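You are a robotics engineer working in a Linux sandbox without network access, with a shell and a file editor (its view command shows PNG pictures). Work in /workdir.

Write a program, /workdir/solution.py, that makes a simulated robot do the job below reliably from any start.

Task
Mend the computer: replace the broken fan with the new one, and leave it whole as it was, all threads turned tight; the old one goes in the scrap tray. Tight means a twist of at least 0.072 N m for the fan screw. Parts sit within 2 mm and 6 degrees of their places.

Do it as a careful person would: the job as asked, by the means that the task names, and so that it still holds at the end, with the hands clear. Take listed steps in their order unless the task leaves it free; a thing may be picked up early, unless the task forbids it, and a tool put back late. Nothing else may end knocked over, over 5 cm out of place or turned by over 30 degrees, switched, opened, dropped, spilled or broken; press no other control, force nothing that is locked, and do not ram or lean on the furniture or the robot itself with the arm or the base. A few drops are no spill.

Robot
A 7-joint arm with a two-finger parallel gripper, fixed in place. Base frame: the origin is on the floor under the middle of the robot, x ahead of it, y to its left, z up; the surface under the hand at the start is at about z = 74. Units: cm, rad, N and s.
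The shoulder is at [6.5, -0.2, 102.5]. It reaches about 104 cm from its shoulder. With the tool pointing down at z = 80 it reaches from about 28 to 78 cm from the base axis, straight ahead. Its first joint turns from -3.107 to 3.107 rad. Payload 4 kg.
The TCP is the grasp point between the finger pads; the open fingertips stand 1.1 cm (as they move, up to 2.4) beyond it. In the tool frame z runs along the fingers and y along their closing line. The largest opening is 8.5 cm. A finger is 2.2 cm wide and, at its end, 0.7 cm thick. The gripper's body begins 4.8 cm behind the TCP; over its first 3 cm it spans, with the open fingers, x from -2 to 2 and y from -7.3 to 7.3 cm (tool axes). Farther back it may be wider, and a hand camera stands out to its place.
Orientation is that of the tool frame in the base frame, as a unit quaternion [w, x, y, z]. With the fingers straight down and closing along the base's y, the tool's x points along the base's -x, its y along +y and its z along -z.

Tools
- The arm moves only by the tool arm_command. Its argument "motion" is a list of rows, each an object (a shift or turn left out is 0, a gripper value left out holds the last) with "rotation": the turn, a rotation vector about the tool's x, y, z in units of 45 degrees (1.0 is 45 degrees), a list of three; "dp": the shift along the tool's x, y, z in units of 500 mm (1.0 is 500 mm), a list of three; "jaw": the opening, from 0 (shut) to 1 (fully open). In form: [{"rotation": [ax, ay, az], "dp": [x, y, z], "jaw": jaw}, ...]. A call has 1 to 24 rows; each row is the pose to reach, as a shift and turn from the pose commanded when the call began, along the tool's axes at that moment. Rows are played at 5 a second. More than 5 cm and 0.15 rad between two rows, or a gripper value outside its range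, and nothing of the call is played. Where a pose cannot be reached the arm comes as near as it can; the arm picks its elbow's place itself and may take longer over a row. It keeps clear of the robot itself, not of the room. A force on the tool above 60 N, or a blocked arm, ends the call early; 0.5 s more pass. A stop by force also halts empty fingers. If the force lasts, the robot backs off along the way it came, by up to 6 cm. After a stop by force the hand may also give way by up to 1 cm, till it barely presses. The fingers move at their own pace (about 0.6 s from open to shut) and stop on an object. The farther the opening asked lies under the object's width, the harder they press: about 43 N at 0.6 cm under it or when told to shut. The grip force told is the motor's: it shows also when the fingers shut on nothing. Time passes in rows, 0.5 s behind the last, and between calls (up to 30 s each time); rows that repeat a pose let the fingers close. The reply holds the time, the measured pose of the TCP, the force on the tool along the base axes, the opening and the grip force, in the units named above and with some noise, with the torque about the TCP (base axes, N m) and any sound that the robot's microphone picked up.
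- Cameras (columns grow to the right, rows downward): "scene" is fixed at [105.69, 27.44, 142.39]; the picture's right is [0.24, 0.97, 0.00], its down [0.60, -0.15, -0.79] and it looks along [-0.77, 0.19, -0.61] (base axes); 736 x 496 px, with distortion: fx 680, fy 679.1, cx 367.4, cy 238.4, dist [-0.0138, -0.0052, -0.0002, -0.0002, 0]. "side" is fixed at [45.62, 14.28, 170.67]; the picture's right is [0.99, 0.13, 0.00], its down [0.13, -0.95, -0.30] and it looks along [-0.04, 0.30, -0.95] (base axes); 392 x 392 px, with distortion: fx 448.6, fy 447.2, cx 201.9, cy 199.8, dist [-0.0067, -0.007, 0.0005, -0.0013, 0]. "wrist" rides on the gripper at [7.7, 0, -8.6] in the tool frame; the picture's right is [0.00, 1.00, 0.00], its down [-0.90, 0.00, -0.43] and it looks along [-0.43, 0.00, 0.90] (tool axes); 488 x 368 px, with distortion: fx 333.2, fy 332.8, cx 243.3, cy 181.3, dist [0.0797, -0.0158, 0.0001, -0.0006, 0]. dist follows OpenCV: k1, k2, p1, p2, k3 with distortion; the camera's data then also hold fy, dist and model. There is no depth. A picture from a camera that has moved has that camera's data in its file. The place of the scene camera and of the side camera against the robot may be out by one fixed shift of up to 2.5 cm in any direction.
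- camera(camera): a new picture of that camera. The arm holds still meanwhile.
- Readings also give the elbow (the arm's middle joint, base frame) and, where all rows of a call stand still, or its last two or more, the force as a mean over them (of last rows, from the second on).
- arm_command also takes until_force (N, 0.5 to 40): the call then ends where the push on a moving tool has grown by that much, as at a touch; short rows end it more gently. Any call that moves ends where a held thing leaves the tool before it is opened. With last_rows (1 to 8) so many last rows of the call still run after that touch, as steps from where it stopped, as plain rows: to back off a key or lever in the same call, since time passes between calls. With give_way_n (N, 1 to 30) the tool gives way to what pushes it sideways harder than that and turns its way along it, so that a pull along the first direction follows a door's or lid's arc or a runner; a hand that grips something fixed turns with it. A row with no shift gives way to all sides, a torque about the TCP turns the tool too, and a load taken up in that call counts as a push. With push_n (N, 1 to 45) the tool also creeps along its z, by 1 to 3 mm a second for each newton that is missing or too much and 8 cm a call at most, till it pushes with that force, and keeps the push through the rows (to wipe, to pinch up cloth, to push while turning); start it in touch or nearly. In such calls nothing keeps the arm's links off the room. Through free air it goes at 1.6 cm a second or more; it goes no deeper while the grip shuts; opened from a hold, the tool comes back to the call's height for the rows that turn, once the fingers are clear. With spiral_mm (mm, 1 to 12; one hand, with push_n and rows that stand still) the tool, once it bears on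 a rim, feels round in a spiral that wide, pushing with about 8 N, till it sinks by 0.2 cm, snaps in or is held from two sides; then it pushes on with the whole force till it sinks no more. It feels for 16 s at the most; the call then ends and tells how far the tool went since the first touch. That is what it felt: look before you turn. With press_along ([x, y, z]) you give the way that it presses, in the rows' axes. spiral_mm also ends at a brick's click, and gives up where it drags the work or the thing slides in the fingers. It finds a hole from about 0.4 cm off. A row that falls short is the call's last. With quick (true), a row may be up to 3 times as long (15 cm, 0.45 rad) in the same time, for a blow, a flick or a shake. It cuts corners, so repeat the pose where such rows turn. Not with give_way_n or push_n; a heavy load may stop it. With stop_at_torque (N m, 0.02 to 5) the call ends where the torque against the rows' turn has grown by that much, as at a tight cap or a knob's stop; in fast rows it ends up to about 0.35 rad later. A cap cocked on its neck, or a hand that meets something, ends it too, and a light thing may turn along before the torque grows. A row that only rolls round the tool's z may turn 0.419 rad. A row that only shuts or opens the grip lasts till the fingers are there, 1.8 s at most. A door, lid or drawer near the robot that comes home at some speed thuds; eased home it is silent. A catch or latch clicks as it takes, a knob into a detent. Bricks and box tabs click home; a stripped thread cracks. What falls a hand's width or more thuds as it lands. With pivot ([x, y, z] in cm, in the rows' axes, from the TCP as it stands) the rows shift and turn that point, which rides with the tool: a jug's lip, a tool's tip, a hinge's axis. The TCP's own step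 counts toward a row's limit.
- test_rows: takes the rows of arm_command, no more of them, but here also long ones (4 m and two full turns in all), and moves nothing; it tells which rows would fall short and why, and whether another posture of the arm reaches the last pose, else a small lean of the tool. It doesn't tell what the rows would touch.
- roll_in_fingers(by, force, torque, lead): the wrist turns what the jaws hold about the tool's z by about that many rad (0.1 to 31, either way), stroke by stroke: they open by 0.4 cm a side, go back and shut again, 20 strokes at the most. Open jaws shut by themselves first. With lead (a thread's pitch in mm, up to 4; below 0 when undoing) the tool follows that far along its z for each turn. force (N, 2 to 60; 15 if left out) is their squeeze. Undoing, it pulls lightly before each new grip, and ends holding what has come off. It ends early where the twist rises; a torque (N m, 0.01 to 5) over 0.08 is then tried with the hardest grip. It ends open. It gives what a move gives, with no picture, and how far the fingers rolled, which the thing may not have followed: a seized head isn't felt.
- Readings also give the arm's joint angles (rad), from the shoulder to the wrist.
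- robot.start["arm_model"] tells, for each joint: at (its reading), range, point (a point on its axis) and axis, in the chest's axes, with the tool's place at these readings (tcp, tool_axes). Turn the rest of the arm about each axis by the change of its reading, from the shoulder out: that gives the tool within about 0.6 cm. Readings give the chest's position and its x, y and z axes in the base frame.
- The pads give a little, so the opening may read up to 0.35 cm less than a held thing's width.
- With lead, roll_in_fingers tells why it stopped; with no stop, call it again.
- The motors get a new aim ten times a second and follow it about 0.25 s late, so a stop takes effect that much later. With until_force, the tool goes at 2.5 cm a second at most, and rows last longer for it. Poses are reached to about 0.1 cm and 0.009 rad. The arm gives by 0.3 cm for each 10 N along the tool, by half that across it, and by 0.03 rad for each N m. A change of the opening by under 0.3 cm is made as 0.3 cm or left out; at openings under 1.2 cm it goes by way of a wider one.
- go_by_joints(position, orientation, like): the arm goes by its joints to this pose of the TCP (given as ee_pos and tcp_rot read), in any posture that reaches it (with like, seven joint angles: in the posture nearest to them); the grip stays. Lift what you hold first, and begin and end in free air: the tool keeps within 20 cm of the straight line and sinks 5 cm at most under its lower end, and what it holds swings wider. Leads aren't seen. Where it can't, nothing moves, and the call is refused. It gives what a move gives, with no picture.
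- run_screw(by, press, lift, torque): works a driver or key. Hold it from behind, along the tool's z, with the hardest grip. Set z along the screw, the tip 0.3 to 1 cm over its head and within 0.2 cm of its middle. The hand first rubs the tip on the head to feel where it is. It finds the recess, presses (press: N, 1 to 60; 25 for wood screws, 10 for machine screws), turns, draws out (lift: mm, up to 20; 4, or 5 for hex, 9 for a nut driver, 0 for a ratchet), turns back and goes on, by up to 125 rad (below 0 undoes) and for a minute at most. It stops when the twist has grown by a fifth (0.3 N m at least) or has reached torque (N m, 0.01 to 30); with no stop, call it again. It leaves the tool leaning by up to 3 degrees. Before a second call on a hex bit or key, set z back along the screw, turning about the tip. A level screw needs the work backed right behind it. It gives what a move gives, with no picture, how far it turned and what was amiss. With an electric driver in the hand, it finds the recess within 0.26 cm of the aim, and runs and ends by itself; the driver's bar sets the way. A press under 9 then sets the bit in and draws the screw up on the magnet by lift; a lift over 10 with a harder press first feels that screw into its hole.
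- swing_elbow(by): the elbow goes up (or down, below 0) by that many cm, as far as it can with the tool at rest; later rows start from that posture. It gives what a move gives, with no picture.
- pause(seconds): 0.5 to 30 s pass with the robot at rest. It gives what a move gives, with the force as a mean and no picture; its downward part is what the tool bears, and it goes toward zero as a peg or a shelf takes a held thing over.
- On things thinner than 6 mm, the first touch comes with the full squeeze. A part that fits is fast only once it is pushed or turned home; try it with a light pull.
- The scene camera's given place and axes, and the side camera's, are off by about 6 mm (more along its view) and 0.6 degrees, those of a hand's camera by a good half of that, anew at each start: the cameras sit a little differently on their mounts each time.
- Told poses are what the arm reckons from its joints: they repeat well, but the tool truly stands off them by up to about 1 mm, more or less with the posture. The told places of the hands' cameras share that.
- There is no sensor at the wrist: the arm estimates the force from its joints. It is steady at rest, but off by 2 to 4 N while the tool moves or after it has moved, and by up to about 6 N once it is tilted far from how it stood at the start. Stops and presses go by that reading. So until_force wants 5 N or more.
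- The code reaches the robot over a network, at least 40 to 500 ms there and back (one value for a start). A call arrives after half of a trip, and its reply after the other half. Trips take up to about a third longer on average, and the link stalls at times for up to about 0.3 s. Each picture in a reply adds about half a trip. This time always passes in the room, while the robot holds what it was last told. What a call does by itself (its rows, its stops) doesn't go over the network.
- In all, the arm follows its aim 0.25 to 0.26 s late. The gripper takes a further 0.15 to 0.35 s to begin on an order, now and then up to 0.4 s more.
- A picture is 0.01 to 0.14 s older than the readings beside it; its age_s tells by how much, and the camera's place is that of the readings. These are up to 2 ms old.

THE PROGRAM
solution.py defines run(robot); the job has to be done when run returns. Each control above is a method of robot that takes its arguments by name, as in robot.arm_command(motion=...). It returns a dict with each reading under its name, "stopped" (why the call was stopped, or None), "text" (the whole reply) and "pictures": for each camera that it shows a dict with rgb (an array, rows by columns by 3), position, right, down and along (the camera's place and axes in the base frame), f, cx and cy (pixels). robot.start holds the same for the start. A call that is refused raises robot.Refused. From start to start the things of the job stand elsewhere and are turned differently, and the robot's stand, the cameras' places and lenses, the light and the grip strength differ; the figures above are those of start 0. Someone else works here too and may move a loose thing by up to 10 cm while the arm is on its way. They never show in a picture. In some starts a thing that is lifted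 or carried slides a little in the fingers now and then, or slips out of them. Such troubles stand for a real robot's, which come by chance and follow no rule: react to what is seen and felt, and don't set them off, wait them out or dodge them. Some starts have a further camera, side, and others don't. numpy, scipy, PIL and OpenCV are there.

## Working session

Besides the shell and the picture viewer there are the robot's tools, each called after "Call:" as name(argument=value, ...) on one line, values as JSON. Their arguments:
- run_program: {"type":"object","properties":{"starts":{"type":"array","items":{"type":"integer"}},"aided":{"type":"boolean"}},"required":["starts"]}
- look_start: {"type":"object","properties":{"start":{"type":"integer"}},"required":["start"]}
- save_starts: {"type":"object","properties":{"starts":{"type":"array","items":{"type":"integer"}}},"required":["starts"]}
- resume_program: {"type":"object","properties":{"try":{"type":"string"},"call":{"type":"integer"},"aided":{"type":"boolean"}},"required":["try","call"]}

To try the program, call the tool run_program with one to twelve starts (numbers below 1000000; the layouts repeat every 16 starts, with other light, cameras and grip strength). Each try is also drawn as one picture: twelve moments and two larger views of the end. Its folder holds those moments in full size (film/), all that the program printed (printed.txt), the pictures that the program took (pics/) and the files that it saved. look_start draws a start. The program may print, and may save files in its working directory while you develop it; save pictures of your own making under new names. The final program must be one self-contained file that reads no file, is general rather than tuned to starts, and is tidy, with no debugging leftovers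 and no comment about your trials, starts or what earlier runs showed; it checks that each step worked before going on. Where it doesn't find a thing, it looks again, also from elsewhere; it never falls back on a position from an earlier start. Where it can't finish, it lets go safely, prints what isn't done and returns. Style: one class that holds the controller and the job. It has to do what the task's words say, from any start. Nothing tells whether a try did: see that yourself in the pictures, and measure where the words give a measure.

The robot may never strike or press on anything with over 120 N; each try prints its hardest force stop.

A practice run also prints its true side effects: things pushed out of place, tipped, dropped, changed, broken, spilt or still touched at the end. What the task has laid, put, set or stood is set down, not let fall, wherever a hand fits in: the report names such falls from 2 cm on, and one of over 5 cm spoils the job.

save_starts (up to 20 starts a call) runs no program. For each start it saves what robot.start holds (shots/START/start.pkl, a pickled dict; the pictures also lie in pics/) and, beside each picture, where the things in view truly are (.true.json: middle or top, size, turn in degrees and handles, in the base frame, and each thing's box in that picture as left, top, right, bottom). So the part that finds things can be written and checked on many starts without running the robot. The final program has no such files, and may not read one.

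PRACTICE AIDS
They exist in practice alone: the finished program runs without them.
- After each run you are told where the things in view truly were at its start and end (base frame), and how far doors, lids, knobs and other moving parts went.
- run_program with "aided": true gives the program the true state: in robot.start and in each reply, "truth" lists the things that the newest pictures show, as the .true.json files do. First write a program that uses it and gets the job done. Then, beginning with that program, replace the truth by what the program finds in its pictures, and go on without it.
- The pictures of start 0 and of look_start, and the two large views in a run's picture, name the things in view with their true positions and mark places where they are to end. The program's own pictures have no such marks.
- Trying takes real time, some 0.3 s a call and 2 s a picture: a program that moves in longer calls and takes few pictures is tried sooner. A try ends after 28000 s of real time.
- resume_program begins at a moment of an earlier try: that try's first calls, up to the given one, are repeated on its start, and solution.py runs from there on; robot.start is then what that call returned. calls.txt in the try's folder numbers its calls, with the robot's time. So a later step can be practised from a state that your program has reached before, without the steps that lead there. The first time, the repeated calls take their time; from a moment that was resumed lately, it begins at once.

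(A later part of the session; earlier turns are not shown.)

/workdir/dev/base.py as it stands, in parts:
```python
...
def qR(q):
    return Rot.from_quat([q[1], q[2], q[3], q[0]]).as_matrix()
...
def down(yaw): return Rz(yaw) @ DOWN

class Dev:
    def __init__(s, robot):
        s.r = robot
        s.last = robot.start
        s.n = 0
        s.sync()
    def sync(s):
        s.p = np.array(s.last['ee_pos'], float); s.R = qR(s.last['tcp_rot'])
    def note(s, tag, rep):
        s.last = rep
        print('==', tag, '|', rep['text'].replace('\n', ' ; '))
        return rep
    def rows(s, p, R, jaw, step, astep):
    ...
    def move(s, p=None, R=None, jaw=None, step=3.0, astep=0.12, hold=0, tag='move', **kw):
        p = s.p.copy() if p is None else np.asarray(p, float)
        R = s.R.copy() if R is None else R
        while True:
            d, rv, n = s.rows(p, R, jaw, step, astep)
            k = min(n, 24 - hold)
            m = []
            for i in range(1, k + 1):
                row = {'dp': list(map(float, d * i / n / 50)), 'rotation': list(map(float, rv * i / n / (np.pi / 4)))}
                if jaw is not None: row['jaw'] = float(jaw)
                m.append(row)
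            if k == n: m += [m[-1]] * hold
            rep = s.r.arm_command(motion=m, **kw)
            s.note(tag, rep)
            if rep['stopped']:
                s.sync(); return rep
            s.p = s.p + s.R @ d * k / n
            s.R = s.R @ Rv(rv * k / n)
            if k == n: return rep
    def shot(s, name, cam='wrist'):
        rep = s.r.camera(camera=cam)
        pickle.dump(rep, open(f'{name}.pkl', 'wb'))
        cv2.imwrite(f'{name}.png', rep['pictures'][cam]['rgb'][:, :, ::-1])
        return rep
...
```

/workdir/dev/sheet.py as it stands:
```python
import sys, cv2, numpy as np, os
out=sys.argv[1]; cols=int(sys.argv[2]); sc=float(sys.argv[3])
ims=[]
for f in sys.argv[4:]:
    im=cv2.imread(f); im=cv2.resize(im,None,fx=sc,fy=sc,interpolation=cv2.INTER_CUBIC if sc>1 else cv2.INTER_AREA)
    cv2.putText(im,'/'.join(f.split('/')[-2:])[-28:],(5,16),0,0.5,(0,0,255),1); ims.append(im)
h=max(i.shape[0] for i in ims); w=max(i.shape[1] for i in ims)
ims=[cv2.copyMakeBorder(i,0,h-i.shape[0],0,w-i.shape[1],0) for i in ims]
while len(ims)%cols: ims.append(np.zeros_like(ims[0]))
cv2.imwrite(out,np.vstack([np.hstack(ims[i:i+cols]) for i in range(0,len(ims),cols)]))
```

View /workdir/tmp/a.png

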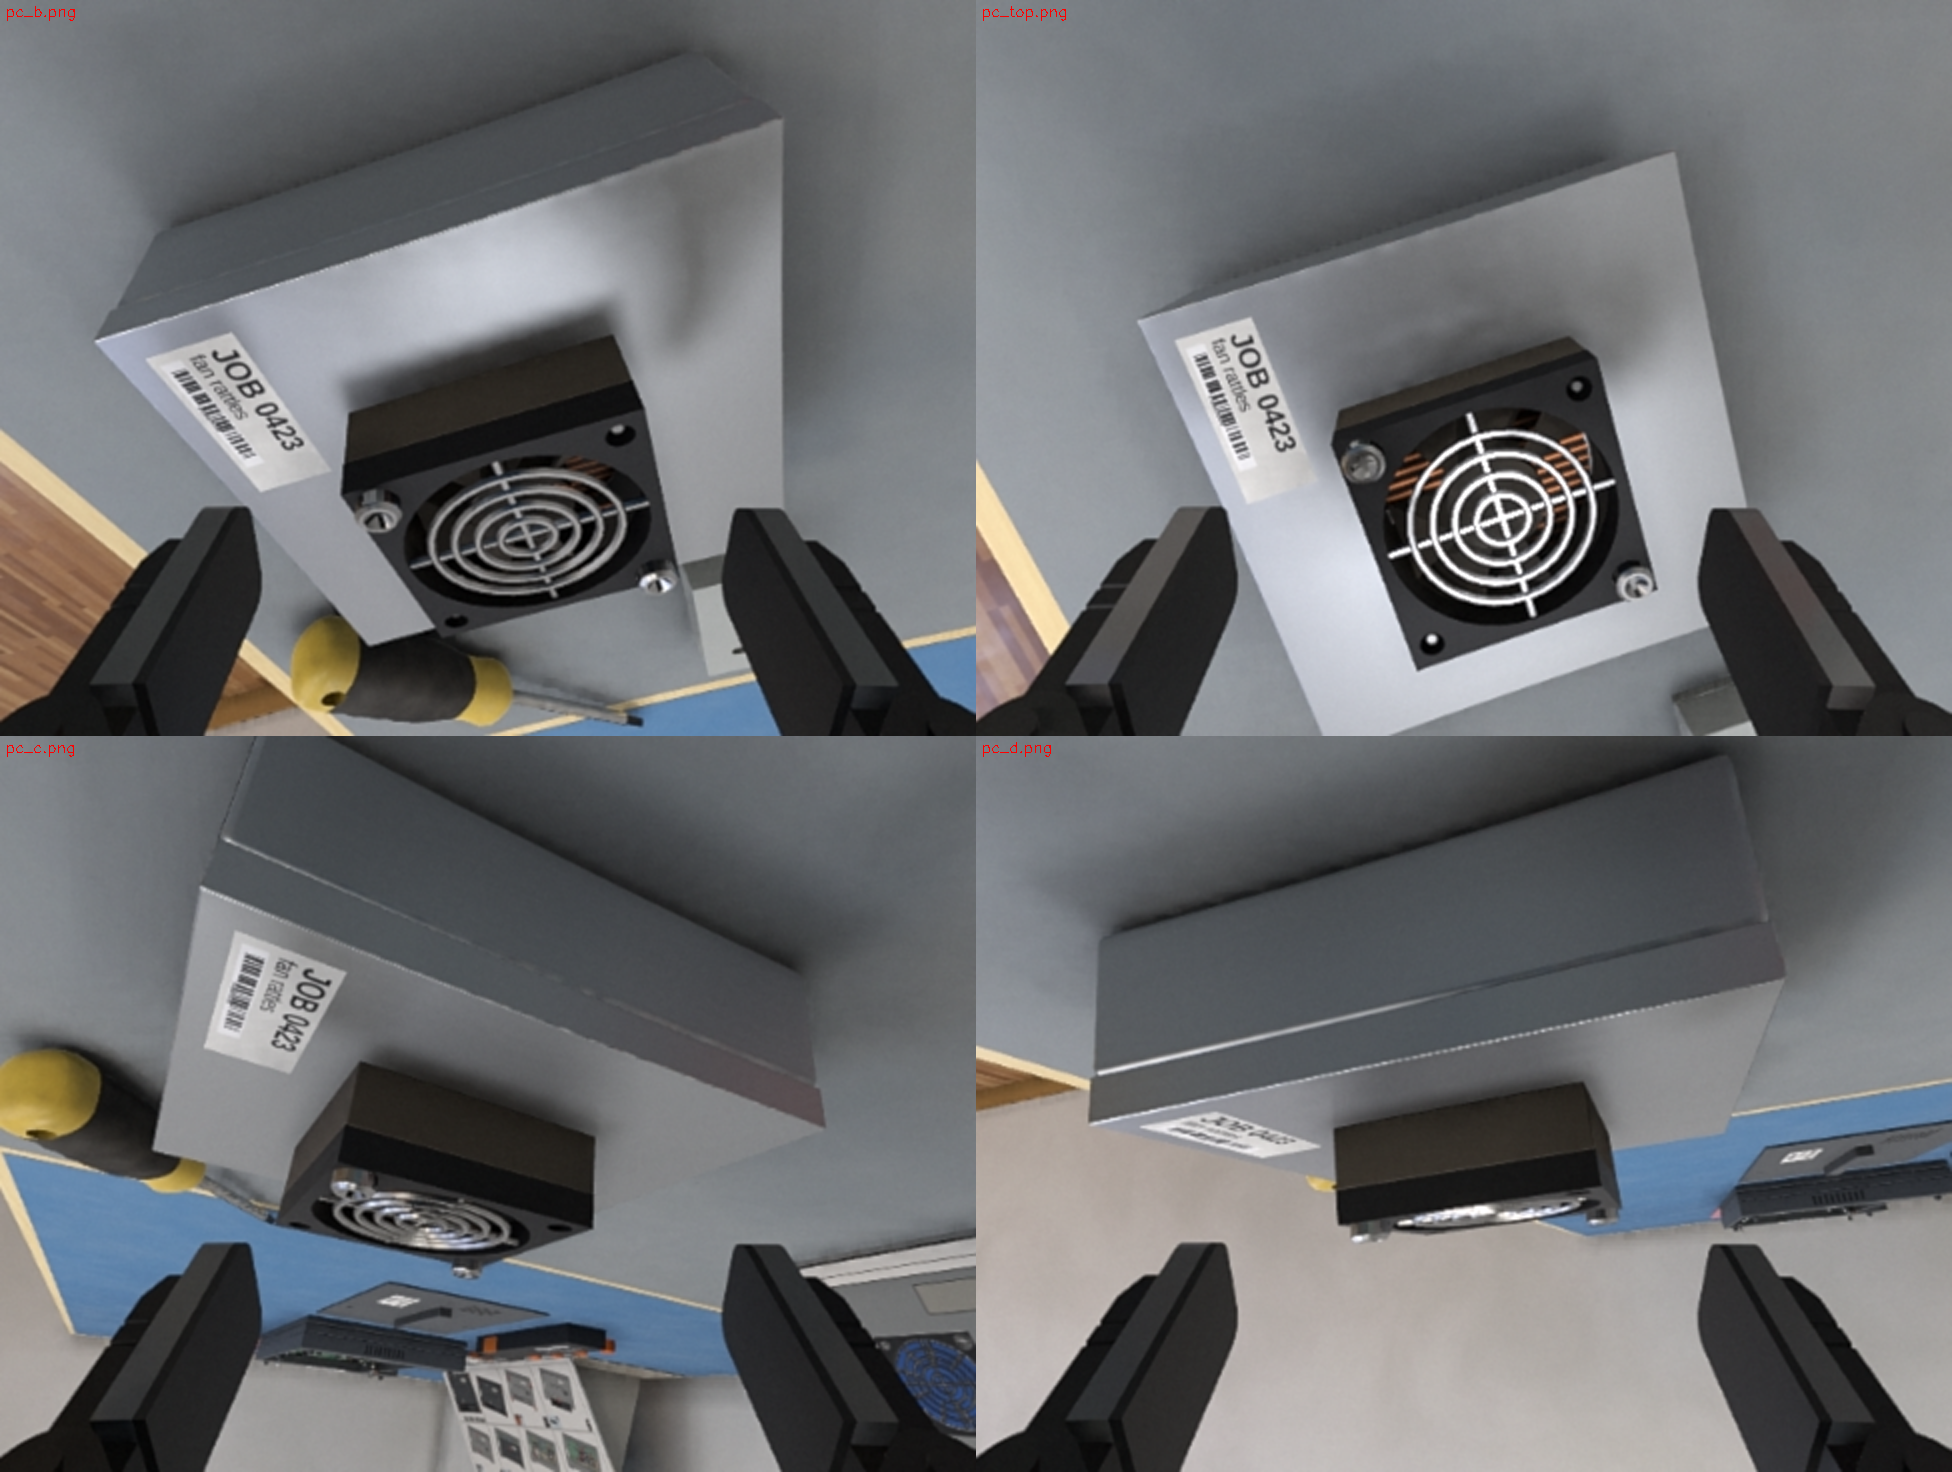

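View /workdir/tmp/b.png

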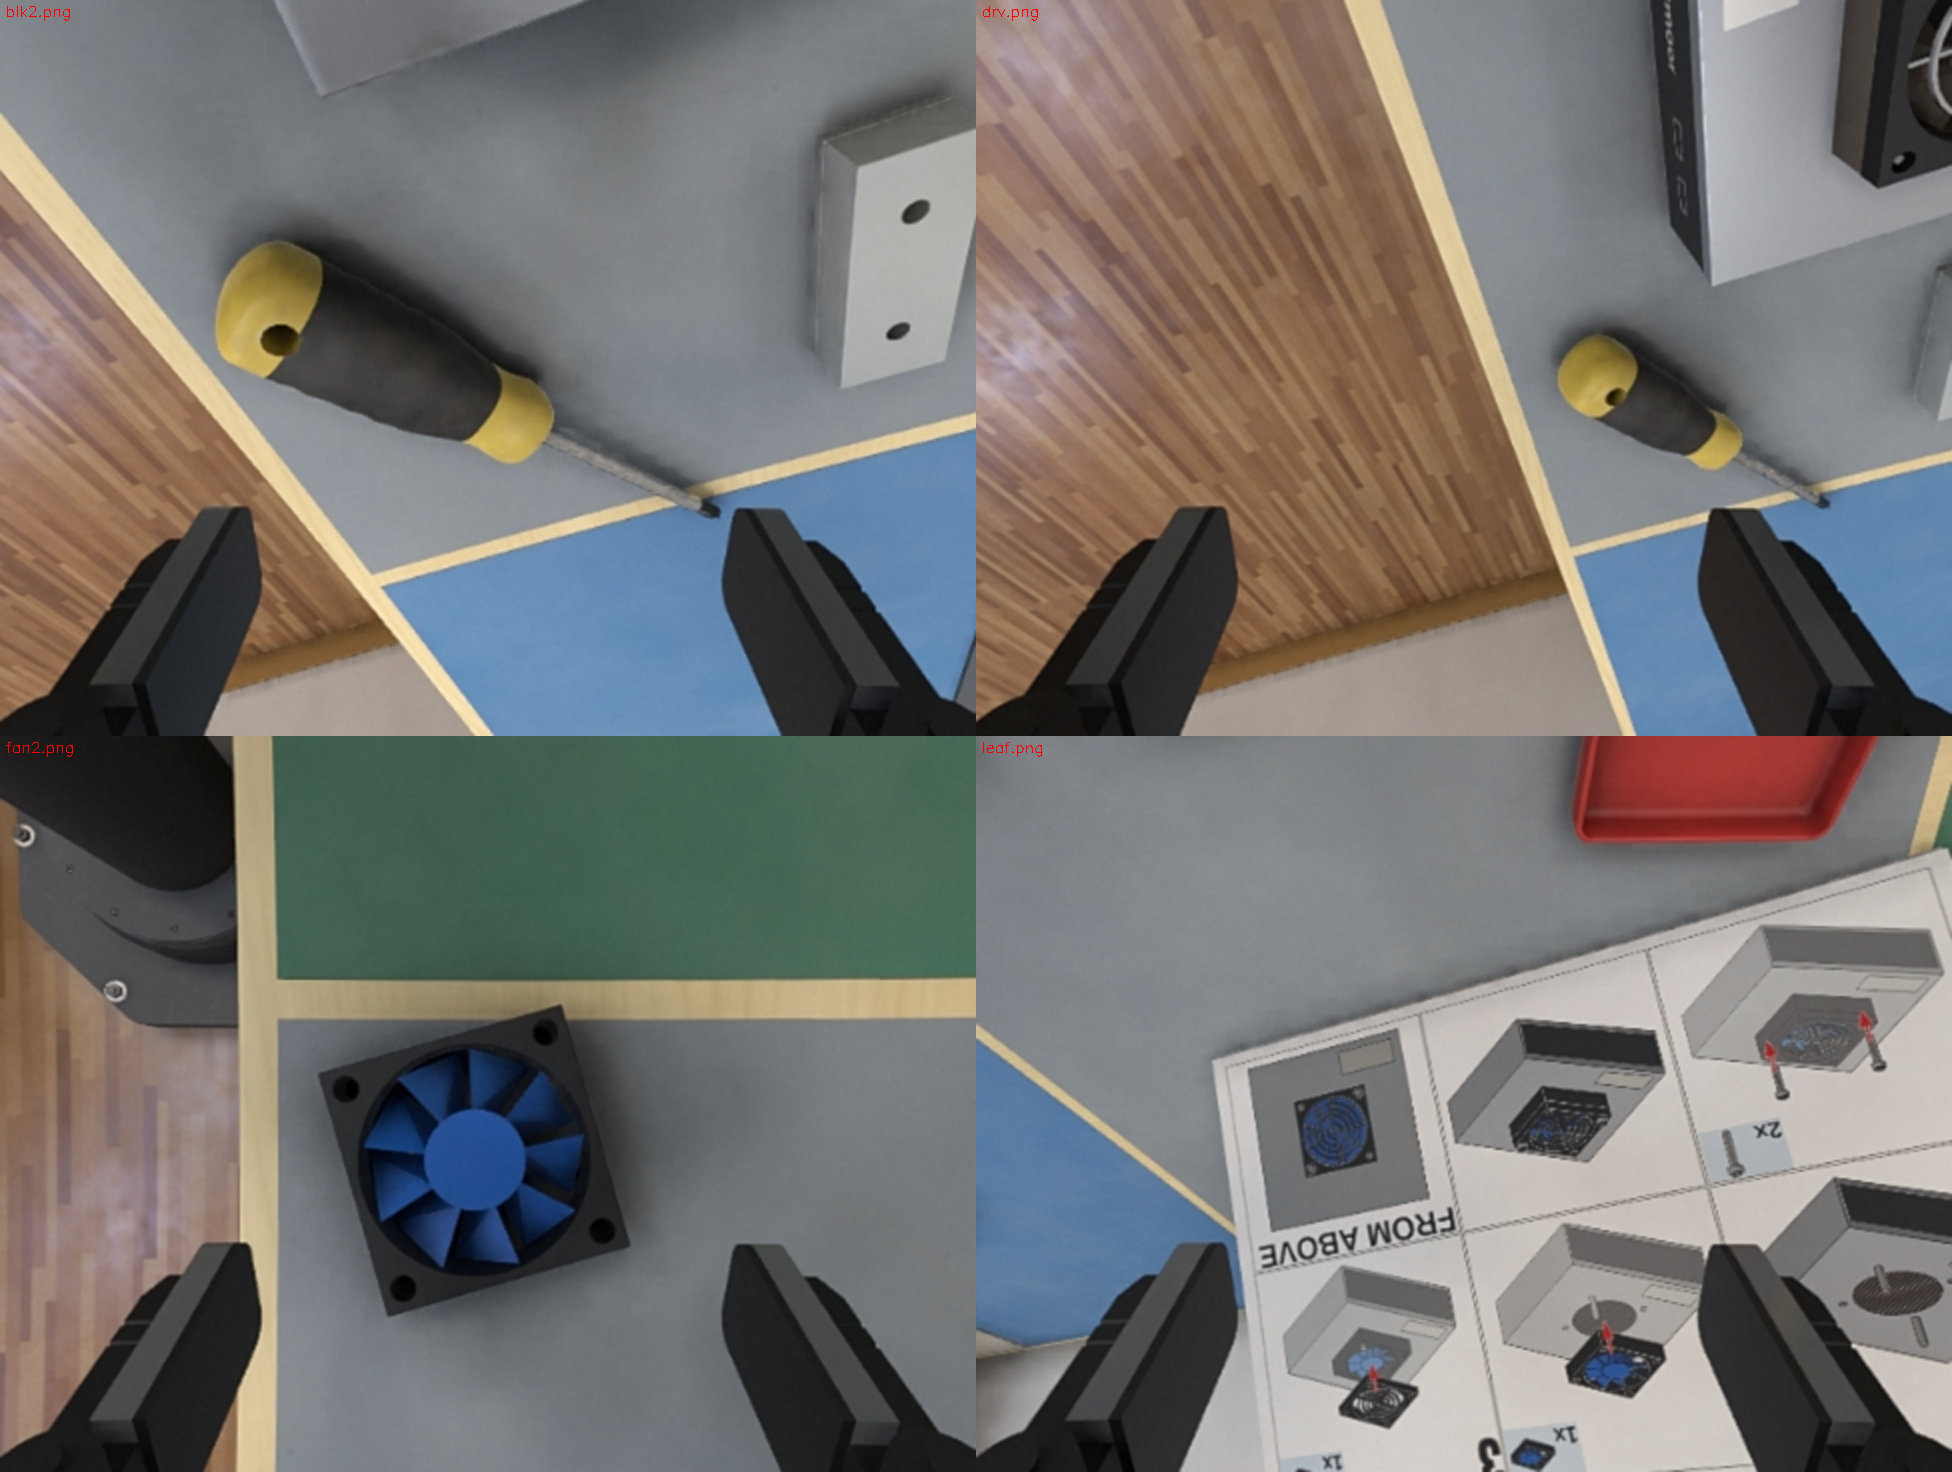

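```bash
cd /workdir; python3 - <<'EOF'
s=open('dev/base.py').read()
s=s.replace("""        print('==', tag, '|', rep['text'].replace('\\n', ' ; '))""","""        skip = ('chest', 'elbow', 'joints allow', 'stops so far')
        print('==', tag, '|', ' ; '.join(l for l in rep['text'].split('\\n') if not l.startswith(skip)))""")
s=s.replace("""            if rep['stopped']:""","""            if rep['stopped'] or 'out of reach' in rep['text']:""")
s+='''    def truth(s, *names):
        rep = s.r.camera(camera='wrist')
        for t in rep.get('truth', []):
            if not names or any(n in t['name'] for n in names): print('   T', t)
'''
open('dev/base.py','w').write(s)
EOF
cat > dev/e2.py <<'EOF'
def run(robot):
    d = Dev(robot)
    d.move([45, 40, 100], down(-np.pi/2))
    for i, yaw in enumerate((-np.pi/2, -np.pi, -1.5*np.pi, -np.pi, -np.pi/2, 0)):
        if i < 3 or i == 5:
            d.move([55, 42.9, 86], down(yaw)); d.shot(f'cal{i}')
        else: d.move([55, 42.9, 86], down(yaw))
    d.move([55, 42.9, 86], down(-np.pi/2))
    d.move([52.55, 40.45, 86], down(-0.75*np.pi), jaw=2.0/8.5, hold=3)
    d.shot('above')
    d.move([52.55, 40.45, 82.0], step=0.15, until_force=6, tag='touch')
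    d.note('pause', robot.pause(seconds=0.5))
    d.move(d.p + [0, 0, 0.15], hold=2)
    d.shot('at')
    d.move(jaw=0, tag='close')
    d.shot('closed')
    d.truth('screw')
    d.note('roll', robot.roll_in_fingers(by=-6.28, force=43, lead=-0.7)); d.sync()
    d.truth('screw')
    d.note('roll', robot.roll_in_fingers(by=-6.28, force=43, lead=-0.7)); d.sync()
    d.truth('screw')
    d.shot('after')
EOF
cat dev/base.py dev/e2.py > solution.py
```

```text
(no output)
```

Call:
run_program(starts=[0], aided=true)

```text
start 0: the program ran to its end; ended at 119 s after 26 calls; force stops 0; side effects: none; picture: runs/003_start0/film.png
truly, at the start (base frame, cm): new fan middle [31.6, 34.4, 74.7], turned -76.0 degrees; finger guard middle [55.0, 42.9, 80.3], turned 0.0 degrees; fan screw middle [52.6, 40.4, 79.5], turned 0.0 degrees; fan screw middle [57.5, 45.3, 79.5], turned 0.0 degrees; broken fan middle [55.0, 42.9, 79.1], turned 0.0 degrees; scrap tray top [37.5, 57.7, 74.4], turned -18.0 degrees; scrap tray middle [37.5, 57.7, 75.1], turned -18.0 degrees; mini computer middle [55.0, 42.9, 77.2], turned 0.0 degrees
truly, at the end (base frame, cm): new fan middle [31.6, 34.4, 74.7], turned -76.0 degrees; finger guard middle [55.0, 42.9, 80.3], turned 0.0 degrees; fan screw middle [52.5, 40.5, 79.7], turned -2.0 degrees; fan screw middle [57.4, 45.4, 79.5], turned 0.0 degrees; broken fan middle [55.0, 42.9, 79.1], turned 0.0 degrees; scrap tray top [37.5, 57.7, 74.4], turned -18.0 degrees; mini computer middle [55.0, 42.9, 77.2], turned 0.0 degrees; yellow cross screwdriver middle [74.0, 37.5, 75.5], turned 34.0 degrees; scrap tray middle [37.5, 57.7, 75.1], turned -18.0 degrees; leaflet middle [48.2, 79.1, 87.3], turned 2.0 degrees
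 0.0] ; mean force: [-1.2, -0.73, 0.05] ; moment: [0.04, -0.32, -0.03] ; finger_gap: 1.97 ; finger_force: 0.1 ; joint angles: [0.932, 0.946, 0.485, 1.124, -0.428, 1.164, 0.335]
== close | time: 37.1 ; ee_pos: [52.52, 40.44, 83.21] ; tcp_rot: [-0.001, 0.923, 0.384, 0.0] ; contact_force: [-1.2, -0.6, -0.4] ; mean force: [-1.3, -0.71, -0.25] ; moment: [0.05, -0.29, -0.05] ; finger_gap: 0.89 ; finger_force: 42.4 ; joint angles: [0.93, 0.946, 0.485, 1.124, -0.428, 1.164, 0.335]
   T {'name': 'fan screw', 'centre': [52.5, 40.4, 79.5], 'size': [0.9, 0.9, 3.1], 'yaw': 0.0, 'tilt': 0, 'foot_top_z': [78.0, 81.1]}
   T {'name': 'fan screw', 'centre': [57.4, 45.3, 79.5], 'size': [0.9, 0.9, 3.1], 'yaw': 0.0, 'tilt': 0, 'foot_top_z': [78.0, 81.1]}
   T {'name': 'yellow cross screwdriver', 'centre': [74.0, 37.5, 75.5], 'size': [20.4, 3.4, 3.1], 'yaw': 34.0, 'tilt': 0, 'foot_top_z': [74.0, 77.1], 'handles': [[69.4, 34.3, 75.5]]}
== roll | time: 78.0 ; ee_pos: [52.55, 40.48, 83.3] ; tcp_rot: [0.0, 0.925, 0.379, -0.005] ; contact_force: [0.3, -0.8, 2.4] ; mean force: [0.39, -0.77, 2.51] ; moment: [0.02, -0.08, -0.09] ; finger_gap: 1.43 ; finger_force: 0.1 ; joint angles: [0.81, 0.927, 0.216, 1.098, -0.192, 1.143, 0.182] ; fingers rolled: -6.283 ; strokes: 4
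   T {'name': 'fan screw', 'centre': [52.5, 40.5, 79.6], 'size': [0.9, 0.9, 3.1], 'yaw': -1.0, 'tilt': 0, 'foot_top_z': [78.1, 81.2]}
   T {'name': 'fan screw', 'centre': [57.4, 45.4, 79.5], 'size': [0.9, 0.9, 3.1], 'yaw': 0.0, 'tilt': 0, 'foot_top_z': [78.0, 81.1]}
   T {'name': 'yellow cross screwdriver', 'centre': [74.0, 37.5, 75.5], 'size': [20.4, 3.4, 3.1], 'yaw': 34.0, 'tilt': 0, 'foot_top_z': [74.0, 77.1], 'handles': [[69.4, 34.3, 75.5]]}
== roll | time: 118.8 ; ee_pos: [52.54, 40.46, 83.44] ; tcp_rot: [-0.001, 0.925, 0.38, -0.005] ; contact_force: [-0.1, -0.8, 1.1] ; mean force: [-0.04, -0.81, 1.62] ; moment: [0.19, -0.12, -0.07] ; finger_gap: 1.43 ; finger_force: 0.1 ; joint angles: [0.742, 0.922, 0.068, 1.093, -0.065, 1.138, 0.106] ; fingers rolled: -6.283 ; strokes: 4
   T {'name': 'fan screw', 'centre': [52.5, 40.5, 79.7], 'size': [0.9, 0.9, 3.1], 'yaw': -2.0, 'tilt': 0, 'foot_top_z': [78.1, 81.2]}
   T {'name': 'fan screw', 'centre': [57.4, 45.4, 79.5], 'size': [0.9, 0.9, 3.1], 'yaw': 0.0, 'tilt': 0, 'foot_top_z': [78.0, 81.1]}
   T {'name': 'yellow cross screwdriver', 'centre': [74.0, 37.5, 75.5], 'size': [20.4, 3.4, 3.1], 'yaw': 34.0, 'tilt': 0, 'foot_top_z': [74.0, 77.1], 'handles': [[69.4, 34.3, 75.5]]}
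```

```bash
cd /workdir/runs/003_start0; grep == printed.txt | cut -c1-400 | tail -12; python3 ../../dev/sheet.py ../../tmp/a.png 3 1.3 cal0.png cal1.png cal2.png above.png closed.png after.png
```

```text
== move | time: 12.2 ; ee_pos: [55.01, 42.9, 85.98] ; tcp_rot: [-0.001, 0.708, -0.706, -0.001] ; contact_force: [0.4, 0.6, 0.4] ; moment: [-0.06, 0.06, -0.11] ; finger_gap: 8.53 ; finger_force: 0.1 ; joint angles: [1.025, 1.082, 0.901, 0.902, -0.777, 1.429, -1.922]
== move | time: 15.6 ; ee_pos: [55.03, 42.96, 86.02] ; tcp_rot: [0.0, 1.0, 0.0, 0.0] ; contact_force: [0.9, 0.4, 0.9] ; moment: [-0.17, 0.08, -0.03] ; finger_gap: 8.53 ; finger_force: 0.1 ; joint angles: [0.949, 1.03, 0.649, 0.89, -0.559, 1.363, -0.449]
== move | time: 18.9 ; ee_pos: [54.95, 42.91, 85.98] ; tcp_rot: [0.001, 0.708, 0.706, 0.001] ; contact_force: [0.1, 0.9, 1.7] ; moment: [-0.33, -0.05, -0.25] ; finger_gap: 8.53 ; finger_force: 0.0 ; joint angles: [0.841, 0.986, 0.328, 0.89, -0.281, 1.299, 0.991]
== move | time: 22.3 ; ee_pos: [54.98, 42.91, 86.03] ; tcp_rot: [0.001, -0.002, 1.0, 0.001] ; contact_force: [2.9, 1.6, 2.1] ; moment: [-0.24, 0.27, -0.06] ; finger_gap: 8.53 ; finger_force: 0.0 ; joint angles: [0.723, 0.979, 0.012, 0.881, -0.012, 1.279, 2.435]
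== move | time: 25.7 ; ee_pos: [55.0, 42.92, 85.97] ; tcp_rot: [-0.002, 0.709, 0.705, -0.001] ; contact_force: [1.0, 0.3, 0.7] ; moment: [-0.13, 0.13, -0.29] ; finger_gap: 8.53 ; finger_force: 0.0 ; joint angles: [0.836, 0.993, 0.328, 0.88, -0.286, 1.309, 0.991]
== move | time: 28.3 ; ee_pos: [52.56, 40.45, 86.0] ; tcp_rot: [-0.001, 0.923, 0.384, 0.0] ; contact_force: [0.5, 2.1, 2.3] ; mean force: [0.22, 2.01, 2.1] ; moment: [-0.38, 0.2, -0.19] ; finger_gap: 1.97 ; finger_force: 0.1 ; joint angles: [0.935, 0.916, 0.503, 1.094, -0.421, 1.225, 0.326]
== touch | time: 33.5 ; ee_pos: [52.52, 40.45, 83.11] ; tcp_rot: [-0.001, 0.923, 0.384, 0.0] ; contact_force: [-1.2, -1.5, 1.1] ; moment: [0.14, -0.26, 0.05] ; finger_gap: 1.97 ; finger_force: 0.0 ; joint angles: [0.932, 0.948, 0.485, 1.126, -0.428, 1.162, 0.335] ; stopped in row 23: the force on the tool changed by as much as was asked; the commanded pose now lies on the row's line, as far along 
== pause | time: 34.6 ; ee_pos: [52.53, 40.46, 83.11] ; tcp_rot: [-0.001, 0.923, 0.384, 0.0] ; contact_force: [-1.1, -1.5, 0.9] ; mean force: [-1.13, -1.38, 1.0] ; moment: [0.16, -0.27, 0.05] ; finger_gap: 1.97 ; finger_force: 0.1 ; joint angles: [0.932, 0.948, 0.485, 1.126, -0.428, 1.162, 0.335]
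== move | time: 35.7 ; ee_pos: [52.53, 40.44, 83.21] ; tcp_rot: [-0.001, 0.923, 0.384, 0.0] ; contact_force: [-1.1, -0.7, 0.0] ; mean force: [-1.2, -0.73, 0.05] ; moment: [0.04, -0.32, -0.03] ; finger_gap: 1.97 ; finger_force: 0.1 ; joint angles: [0.932, 0.946, 0.485, 1.124, -0.428, 1.164, 0.335]
== close | time: 37.1 ; ee_pos: [52.52, 40.44, 83.21] ; tcp_rot: [-0.001, 0.923, 0.384, 0.0] ; contact_force: [-1.2, -0.6, -0.4] ; mean force: [-1.3, -0.71, -0.25] ; moment: [0.05, -0.29, -0.05] ; finger_gap: 0.89 ; finger_force: 42.4 ; joint angles: [0.93, 0.946, 0.485, 1.124, -0.428, 1.164, 0.335]
== roll | time: 78.0 ; ee_pos: [52.55, 40.48, 83.3] ; tcp_rot: [0.0, 0.925, 0.379, -0.005] ; contact_force: [0.3, -0.8, 2.4] ; mean force: [0.39, -0.77, 2.51] ; moment: [0.02, -0.08, -0.09] ; finger_gap: 1.43 ; finger_force: 0.1 ; joint angles: [0.81, 0.927, 0.216, 1.098, -0.192, 1.143, 0.182] ; fingers rolled: -6.283 ; strokes: 4
== roll | time: 118.8 ; ee_pos: [52.54, 40.46, 83.44] ; tcp_rot: [-0.001, 0.925, 0.38, -0.005] ; contact_force: [-0.1, -0.8, 1.1] ; mean force: [-0.04, -0.81, 1.62] ; moment: [0.19, -0.12, -0.07] ; finger_gap: 1.43 ; finger_force: 0.1 ; joint angles: [0.742, 0.922, 0.068, 1.093, -0.065, 1.138, 0.106] ; fingers rolled: -6.283 ; strokes: 4
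```

View /workdir/tmp/a.png

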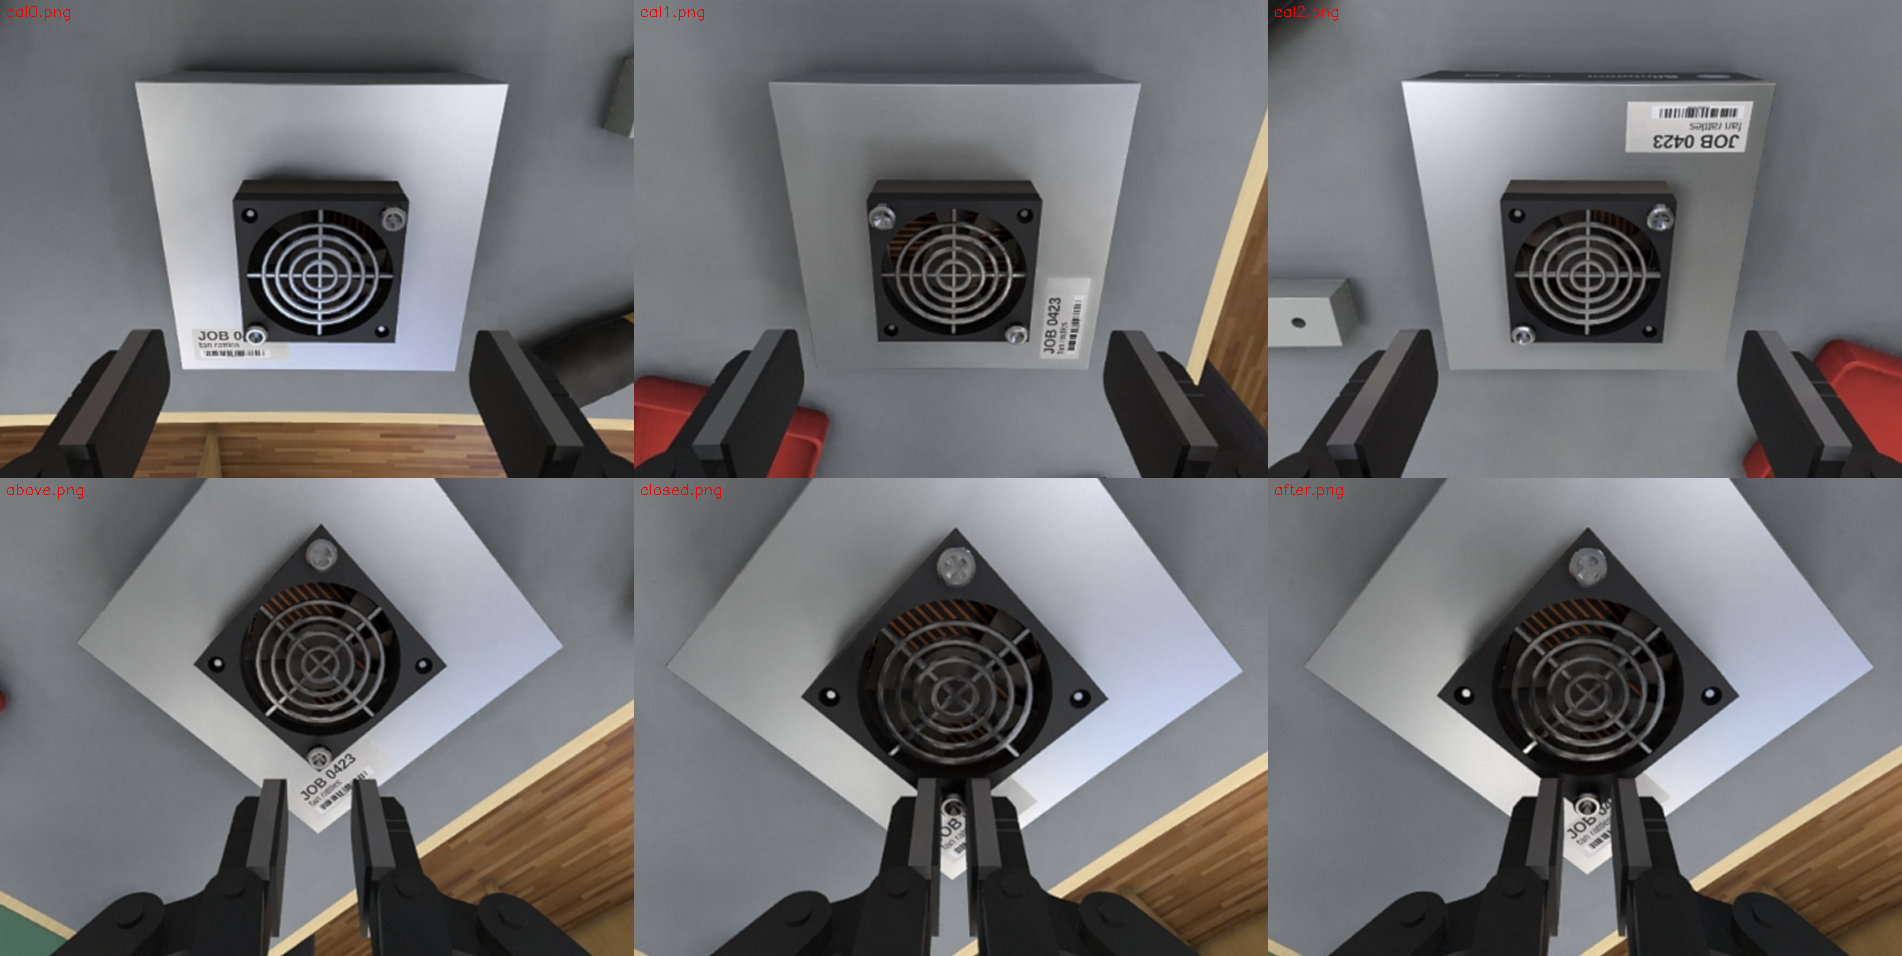

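```bash
cd /workdir; cat >> dev/base.py <<'EOF'

def Kmat(c): return np.array([[c['f'], 0, c['cx']], [0, c.get('fy', c['f']), c['cy']], [0, 0, 1.]])
def Rcam(c): return np.array([c['right'], c['down'], c['along']], float)
def project(c, P):
    Q = (np.asarray(P, float).reshape(-1, 3) - c['position']) @ Rcam(c).T
    return cv2.projectPoints(Q, np.zeros(3), np.zeros(3), Kmat(c), np.asarray(c['dist'], float))[0].reshape(-1, 2)
def ray(c, uv):
    xy = cv2.undistortPoints(np.asarray(uv, float).reshape(-1, 1, 2), Kmat(c), np.asarray(c['dist'], float)).reshape(-1, 2)
    return np.c_[xy, np.ones(len(xy))] @ Rcam(c)
def onplane(c, uv, z):
    r = ray(c, uv); return c['position'] + r * ((z - c['position'][2]) / r[:, 2:])
def ortho(c, z, x0, y0, half, ppc):
    g = np.arange(-half * ppc, half * ppc + 1) / ppc
    X, Y = np.meshgrid(x0 + g, y0 - g)
    uv = project(c, np.c_[X.ravel(), Y.ravel(), np.full(X.size, z)]).reshape(*X.shape, 2).astype(np.float32)
    return cv2.remap(c['rgb'], uv[..., 0], uv[..., 1], cv2.INTER_CUBIC)
def load(f, cam='wrist'): return pickle.load(open(f, 'rb'))['pictures'][cam]
def triang(obs):
    A = np.zeros((3, 3)); b = np.zeros(3)
    for c, uv in obs:
        r = ray(c, uv)[0]; r /= np.linalg.norm(r); M = np.eye(3) - np.outer(r, r); A += M; b += M @ c['position']
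    return np.linalg.solve(A, b)
EOF
cat runs/003_start0/calls.txt | tail -8; grep touch runs/003_start0/printed.txt; python3 -c "
import sys; sys.path.insert(0,'dev')
from base import *
a=load('runs/002_start0/blk2.pkl'); b=load('runs/003_start0/cal2.pkl')
print(triang([(a,(457.5,105.5)),(b,((1298-1268)/1.3,322/1.3))]))
for z in (75.5,76,76.5): print(onplane(a,[(457.5,105.5),(448.7,165.3)],z), onplane(b,[((1298-1268)/1.3,322/1.3)],z))
r=pickle.load(open('runs/003_start0/cal2.pkl','rb')); print(r['ee_pos'],r['tcp_rot'],{k:v for k,v in b.items() if k!='rgb'})
for n in ['cal0','cal1','cal2','cal5','above','closed','after']:
    r=pickle.load(open(f'runs/003_start0/{n}.pkl','rb')); c=r['pictures']['wrist']; R=qR(r['tcp_rot'])
    print(np.round(R.T@(c['position']-r['ee_pos']),3), np.round(Rcam(c)@R,4).tolist())
"
```

```text
19 37.1 s arm_command
20 37.2 s camera
21 37.3 s camera
22 78.0 s roll_in_fingers
23 78.1 s camera
24 118.8 s roll_in_fingers
25 118.9 s camera
26 119.2 s camera
== touch | time: 33.5 ; ee_pos: [52.52, 40.45, 83.11] ; tcp_rot: [-0.001, 0.923, 0.384, 0.0] ; contact_force: [-1.2, -1.5, 1.1] ; moment: [0.14, -0.26, 0.05] ; finger_gap: 1.97 ; finger_force: 0.0 ; joint angles: [0.932, 0.948, 0.485, 1.126, -0.428, 1.162, 0.335] ; stopped in row 23: the force on the tool changed by as much as was asked; the commanded pose now lies on the row's line, as far along as the tool got
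[61.36135288 40.99510854 86.82333016]
[[70.72914188 48.66049185 75.5       ]
 [74.94889056 48.65075238 75.5       ]] [[69.94648713 49.26006437 75.5       ]]
[[70.32695297 48.32815005 76.        ]
 [74.40490902 48.31873786 76.        ]] [[69.55608568 48.88847655 76.        ]]
[[69.92476406 47.99580826 76.5       ]
 [73.86092748 47.98672333 76.5       ]] [[69.16568423 48.51688872 76.5       ]]Traceback (most recent call last):
  File "<string>", line 7, in <module>
    r=pickle.load(open('runs/003_start0/cal2.pkl','rb')); print(r['ee_pos'],r['tcp_rot'],{k:v for k,v in b.items() if k!='rgb'})
                                                                ~^^^^^^^^^^
KeyError: 'ee_pos'
```

```bash
cd /workdir; cat > dev/e3.py <<'EOF'
def run(robot):
    d = Dev(robot)
    print(robot.start['text']) if 'text' in robot.start else 0
    for i in range(3):
        rep = d.note('roll', robot.roll_in_fingers(by=-15, force=43, lead=-0.7)); d.sync()
        d.truth('fan screw')
        d.shot(f'r{i}')
        if rep['finger_force'] > 10: break
    d.move(d.p + [0, 0, 4], step=0.5)
    d.truth('fan screw')
    d.shot('lift')
    d.move([70.3, 48.6, 88], down(-np.pi))
    d.shot('b1')
    d.move([70.3, 48.6, 83], down(-np.pi))
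    d.shot('b2')
    d.move([70.3, 48.6, 83], down(-np.pi/2))
    d.shot('b3')
    d.move([70.3, 48.6, 83], down(0))
    d.shot('b4')
    d.shot('s', 'scene')
    d.truth('fan screw')
EOF
python3 - <<'EOF'
s=open('/workdir/dev/base.py').read()
s=s.replace("""        s.n = 0
        s.sync()""","""        s.n = 0
        if 'ee_pos' not in s.last: s.last = robot.pause(seconds=0.5)
        s.sync()""")
open('/workdir/dev/base.py','w').write(s)
EOF
cat dev/base.py dev/e3.py > solution.py
```

```text
(no output)
```

Call:
resume_program(try="runs/003_start0", call=24, aided=true)

```text
start 0: the program ran to its end; ended at 131 s after 16 calls; force stops 0; side effects: none; picture: runs/004_start0/film.png
truly, at the start (base frame, cm): new fan middle [31.6, 34.4, 74.7], turned -76.0 degrees; finger guard middle [55.0, 42.9, 80.3], turned 0.0 degrees; fan screw middle [52.6, 40.4, 79.5], turned 0.0 degrees; fan screw middle [57.5, 45.3, 79.5], turned 0.0 degrees; broken fan middle [55.0, 42.9, 79.1], turned 0.0 degrees; scrap tray top [37.5, 57.7, 74.4], turned -18.0 degrees; scrap tray middle [37.5, 57.7, 75.1], turned -18.0 degrees; mini computer middle [55.0, 42.9, 77.2], turned 0.0 degrees
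truly, at the end (base frame, cm): new fan middle [31.6, 34.4, 74.7], turned -76.0 degrees; finger guard middle [55.0, 42.9, 80.3], turned 0.0 degrees; fan screw middle [52.5, 40.5, 79.7], turned -3.0 degrees; fan screw middle [57.4, 45.4, 79.5], turned 0.0 degrees; broken fan middle [55.0, 42.9, 79.1], turned 0.0 degrees; scrap tray top [37.5, 57.7, 74.4], turned -18.0 degrees; mini computer middle [55.0, 42.9, 77.2], turned 0.0 degrees; yellow cross screwdriver middle [74.0, 37.5, 75.5], turned 34.0 degrees; scrap tray middle [37.5, 57.7, 75.1], turned -18.0 degrees; leaflet middle [48.2, 79.1, 87.3], turned 2.0 degrees
4, 79.5], 'size': [0.9, 0.9, 3.1], 'yaw': 0.0, 'tilt': 0, 'foot_top_z': [78.0, 81.1]}
== move | time: 123.7 ; ee_pos: [52.56, 40.47, 87.69] ; tcp_rot: [0.0, 0.925, 0.38, -0.004] ; contact_force: [0.4, 1.1, 0.1] ; moment: [-0.23, -0.16, -0.27] ; finger_gap: 0.0 ; finger_force: 34.1 ; joint angles: [0.742, 0.876, 0.068, 1.042, -0.059, 1.232, 0.103]
   T {'name': 'fan screw', 'centre': [52.5, 40.5, 79.7], 'size': [0.9, 0.9, 3.1], 'yaw': -3.0, 'tilt': 0, 'foot_top_z': [78.1, 81.2]}
   T {'name': 'fan screw', 'centre': [57.4, 45.4, 79.5], 'size': [0.9, 0.9, 3.1], 'yaw': 0.0, 'tilt': 0, 'foot_top_z': [78.0, 81.1]}
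== move | time: 125.8 ; ee_pos: [61.96, 44.69, 87.79] ; tcp_rot: [0.001, 0.983, 0.181, -0.001] ; contact_force: [0.9, -0.1, 1.5] ; moment: [-0.12, 0.17, -0.12] ; finger_gap: 0.0 ; finger_force: 34.5 ; joint angles: [0.675, 1.328, 0.155, 0.038, -0.152, 1.777, -0.305] ; out of reach, approached as far as the arm can: row 4 (row 4: joint 4 at its end (1 is at the shoulder); short by 0.8 cm and 0.035 rad)
== move | time: 127.1 ; ee_pos: [62.16, 44.79, 87.63] ; tcp_rot: [-0.002, 0.985, 0.175, 0.001] ; contact_force: [0.7, 0.7, 0.2] ; moment: [-0.18, -0.14, -0.03] ; finger_gap: 0.0 ; finger_force: 34.2 ; joint angles: [0.672, 1.337, 0.152, 0.023, -0.154, 1.778, -0.318] ; out of reach, approached as far as the arm can: row 1 (row 1: joint 4 at its end (1 is at the shoulder); short by 2.4 cm and 0.087 rad)
== move | time: 128.2 ; ee_pos: [62.36, 44.94, 87.4] ; tcp_rot: [-0.003, 0.979, 0.203, 0.005] ; contact_force: [1.1, -0.2, 2.7] ; moment: [-0.04, 0.09, -0.26] ; finger_gap: 0.0 ; finger_force: 34.6 ; joint angles: [0.674, 1.335, 0.164, 0.033, -0.164, 1.761, -0.258] ; out of reach, approached as far as the arm can: row 1 (row 1: joint 4 at its end (1 is at the shoulder); short by 0.6 cm and 0.052 rad)
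== move | time: 130.4 ; ee_pos: [62.67, 45.0, 87.03] ; tcp_rot: [-0.002, 0.958, 0.286, 0.008] ; contact_force: [0.5, -0.2, 3.8] ; moment: [-0.1, 0.29, -0.24] ; finger_gap: 0.0 ; finger_force: 34.6 ; joint angles: [0.675, 1.339, 0.284, 0.035, -0.279, 1.752, -0.086] ; out of reach, approached as far as the arm can: row 2 (row 2: joint 4 at its end (1 is at the shoulder); short by 0.4 cm and 0.052 rad)
   T {'name': 'fan screw', 'centre': [52.5, 40.5, 79.7], 'size': [0.9, 0.9, 3.1], 'yaw': -3.0, 'tilt': 0, 'foot_top_z': [78.1, 81.2]}
   T {'name': 'fan screw', 'centre': [57.4, 45.4, 79.5], 'size': [0.9, 0.9, 3.1], 'yaw': 0.0, 'tilt': 0, 'foot_top_z': [78.0, 81.1]}
```

```bash
cd /workdir/runs/004_start0; head -22 printed.txt | cut -c1-600; cat calls.txt | tail -18; python3 ../../dev/sheet.py ../../tmp/a.png 2 1.3 r0.png lift.png
```

```text
time: 118.8
ee_pos: [52.54, 40.47, 83.47]
tcp_rot: [-0.001, 0.925, 0.38, -0.005]
contact_force: [-0.1, -0.8, 1.1]
mean force: [-0.04, -0.81, 1.62]
moment: [0.19, -0.12, -0.07]
finger_gap: 1.43
finger_force: 0.0
joint angles: [0.742, 0.922, 0.068, 1.093, -0.065, 1.138, 0.106]
elbow: [31.09, 22.3, 127.9]
chest position: [0.01, -0.01, 102.5]
chest axes: [[1.0, 0.0, 0.0], [0.0, 1.0, 0.0], [0.0, 0.0, 1.0]]
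fingers rolled: -6.283
strokes: 4
== roll | time: 121.3 ; ee_pos: [52.58, 40.48, 83.65] ; tcp_rot: [-0.001, 0.925, 0.38, -0.005] ; contact_force: [0.2, -0.7, 0.0] ; mean force: [0.07, -0.47, 1.82] ; moment: [-0.06, -0.07, 0.04] ; finger_gap: 0.0 ; finger_force: 33.6 ; joint angles: [0.742, 0.92, 0.068, 1.091, -0.065, 1.143, 0.106] ; fingers rolled: 0.0 ; strokes: 0 ; stopped: the grip shut on nothing
   T {'name': 'fan screw', 'centre': [52.5, 40.5, 79.7], 'size': [0.9, 0.9, 3.1], 'yaw': -3.0, 'tilt': 0, 'foot_top_z': [78.1, 81.2]}
   T {'name': 'fan screw', 'centre': [57.4, 45.4, 79.5], 'size': [0.9, 0.9, 3.1], 'yaw': 0.0, 'tilt': 0, 'foot_top_z': [78.0, 81.1]}
== move | time: 123.7 ; ee_pos: [52.56, 40.47, 87.69] ; tcp_rot: [0.0, 0.925, 0.38, -0.004] ; contact_force: [0.4, 1.1, 0.1] ; moment: [-0.23, -0.16, -0.27] ; finger_gap: 0.0 ; finger_force: 34.1 ; joint angles: [0.742, 0.876, 0.068, 1.042, -0.059, 1.232, 0.103]
   T {'name': 'fan screw', 'centre': [52.5, 40.5, 79.7], 'size': [0.9, 0.9, 3.1], 'yaw': -3.0, 'tilt': 0, 'foot_top_z': [78.1, 81.2]}
   T {'name': 'fan screw', 'centre': [57.4, 45.4, 79.5], 'size': [0.9, 0.9, 3.1], 'yaw': 0.0, 'tilt': 0, 'foot_top_z': [78.0, 81.1]}
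== move | time: 125.8 ; ee_pos: [61.96, 44.69, 87.79] ; tcp_rot: [0.001, 0.983, 0.181, -0.001] ; contact_force: [0.9, -0.1, 1.5] ; moment: [-0.12, 0.17, -0.12] ; finger_gap: 0.0 ; finger_force: 34.5 ; joint angles: [0.675, 1.328, 0.155, 0.038, -0.152, 1.777, -0.305] ; out of reach, approached as far as the arm can: row 4 (row 4: joint 4 at its end (1 is at the shoulder); short by 0.8 cm and 0.035 rad)
== move | time: 127.1 ; ee_pos: [62.16, 44.79, 87.63] ; tcp_rot: [-0.002, 0.985, 0.175, 0.001] ; contact_force: [0.7, 0.7, 0.2] ; moment: [-0.18, -0.14, -0.03] ; finger_gap: 0.0 ; finger_force: 34.2 ; joint angles: [0.672, 1.337, 0.152, 0.023, -0.154, 1.778, -0.318] ; out of reach, approached as far as the arm can: row 1 (row 1: joint 4 at its end (1 is at the shoulder); short by 2.4 cm and 0.087 rad)
23 78.1 s camera
24 118.8 s roll_in_fingers
25 121.3 s roll_in_fingers
26 121.4 s camera
27 121.5 s camera
28 123.7 s arm_command
29 123.7 s camera
30 123.8 s camera
31 125.8 s arm_command
32 125.8 s camera
33 127.1 s arm_command
34 127.1 s camera
35 128.2 s arm_command
36 128.3 s camera
37 130.4 s arm_command
38 130.6 s camera
39 130.7 s camera
40 130.8 s camera
```

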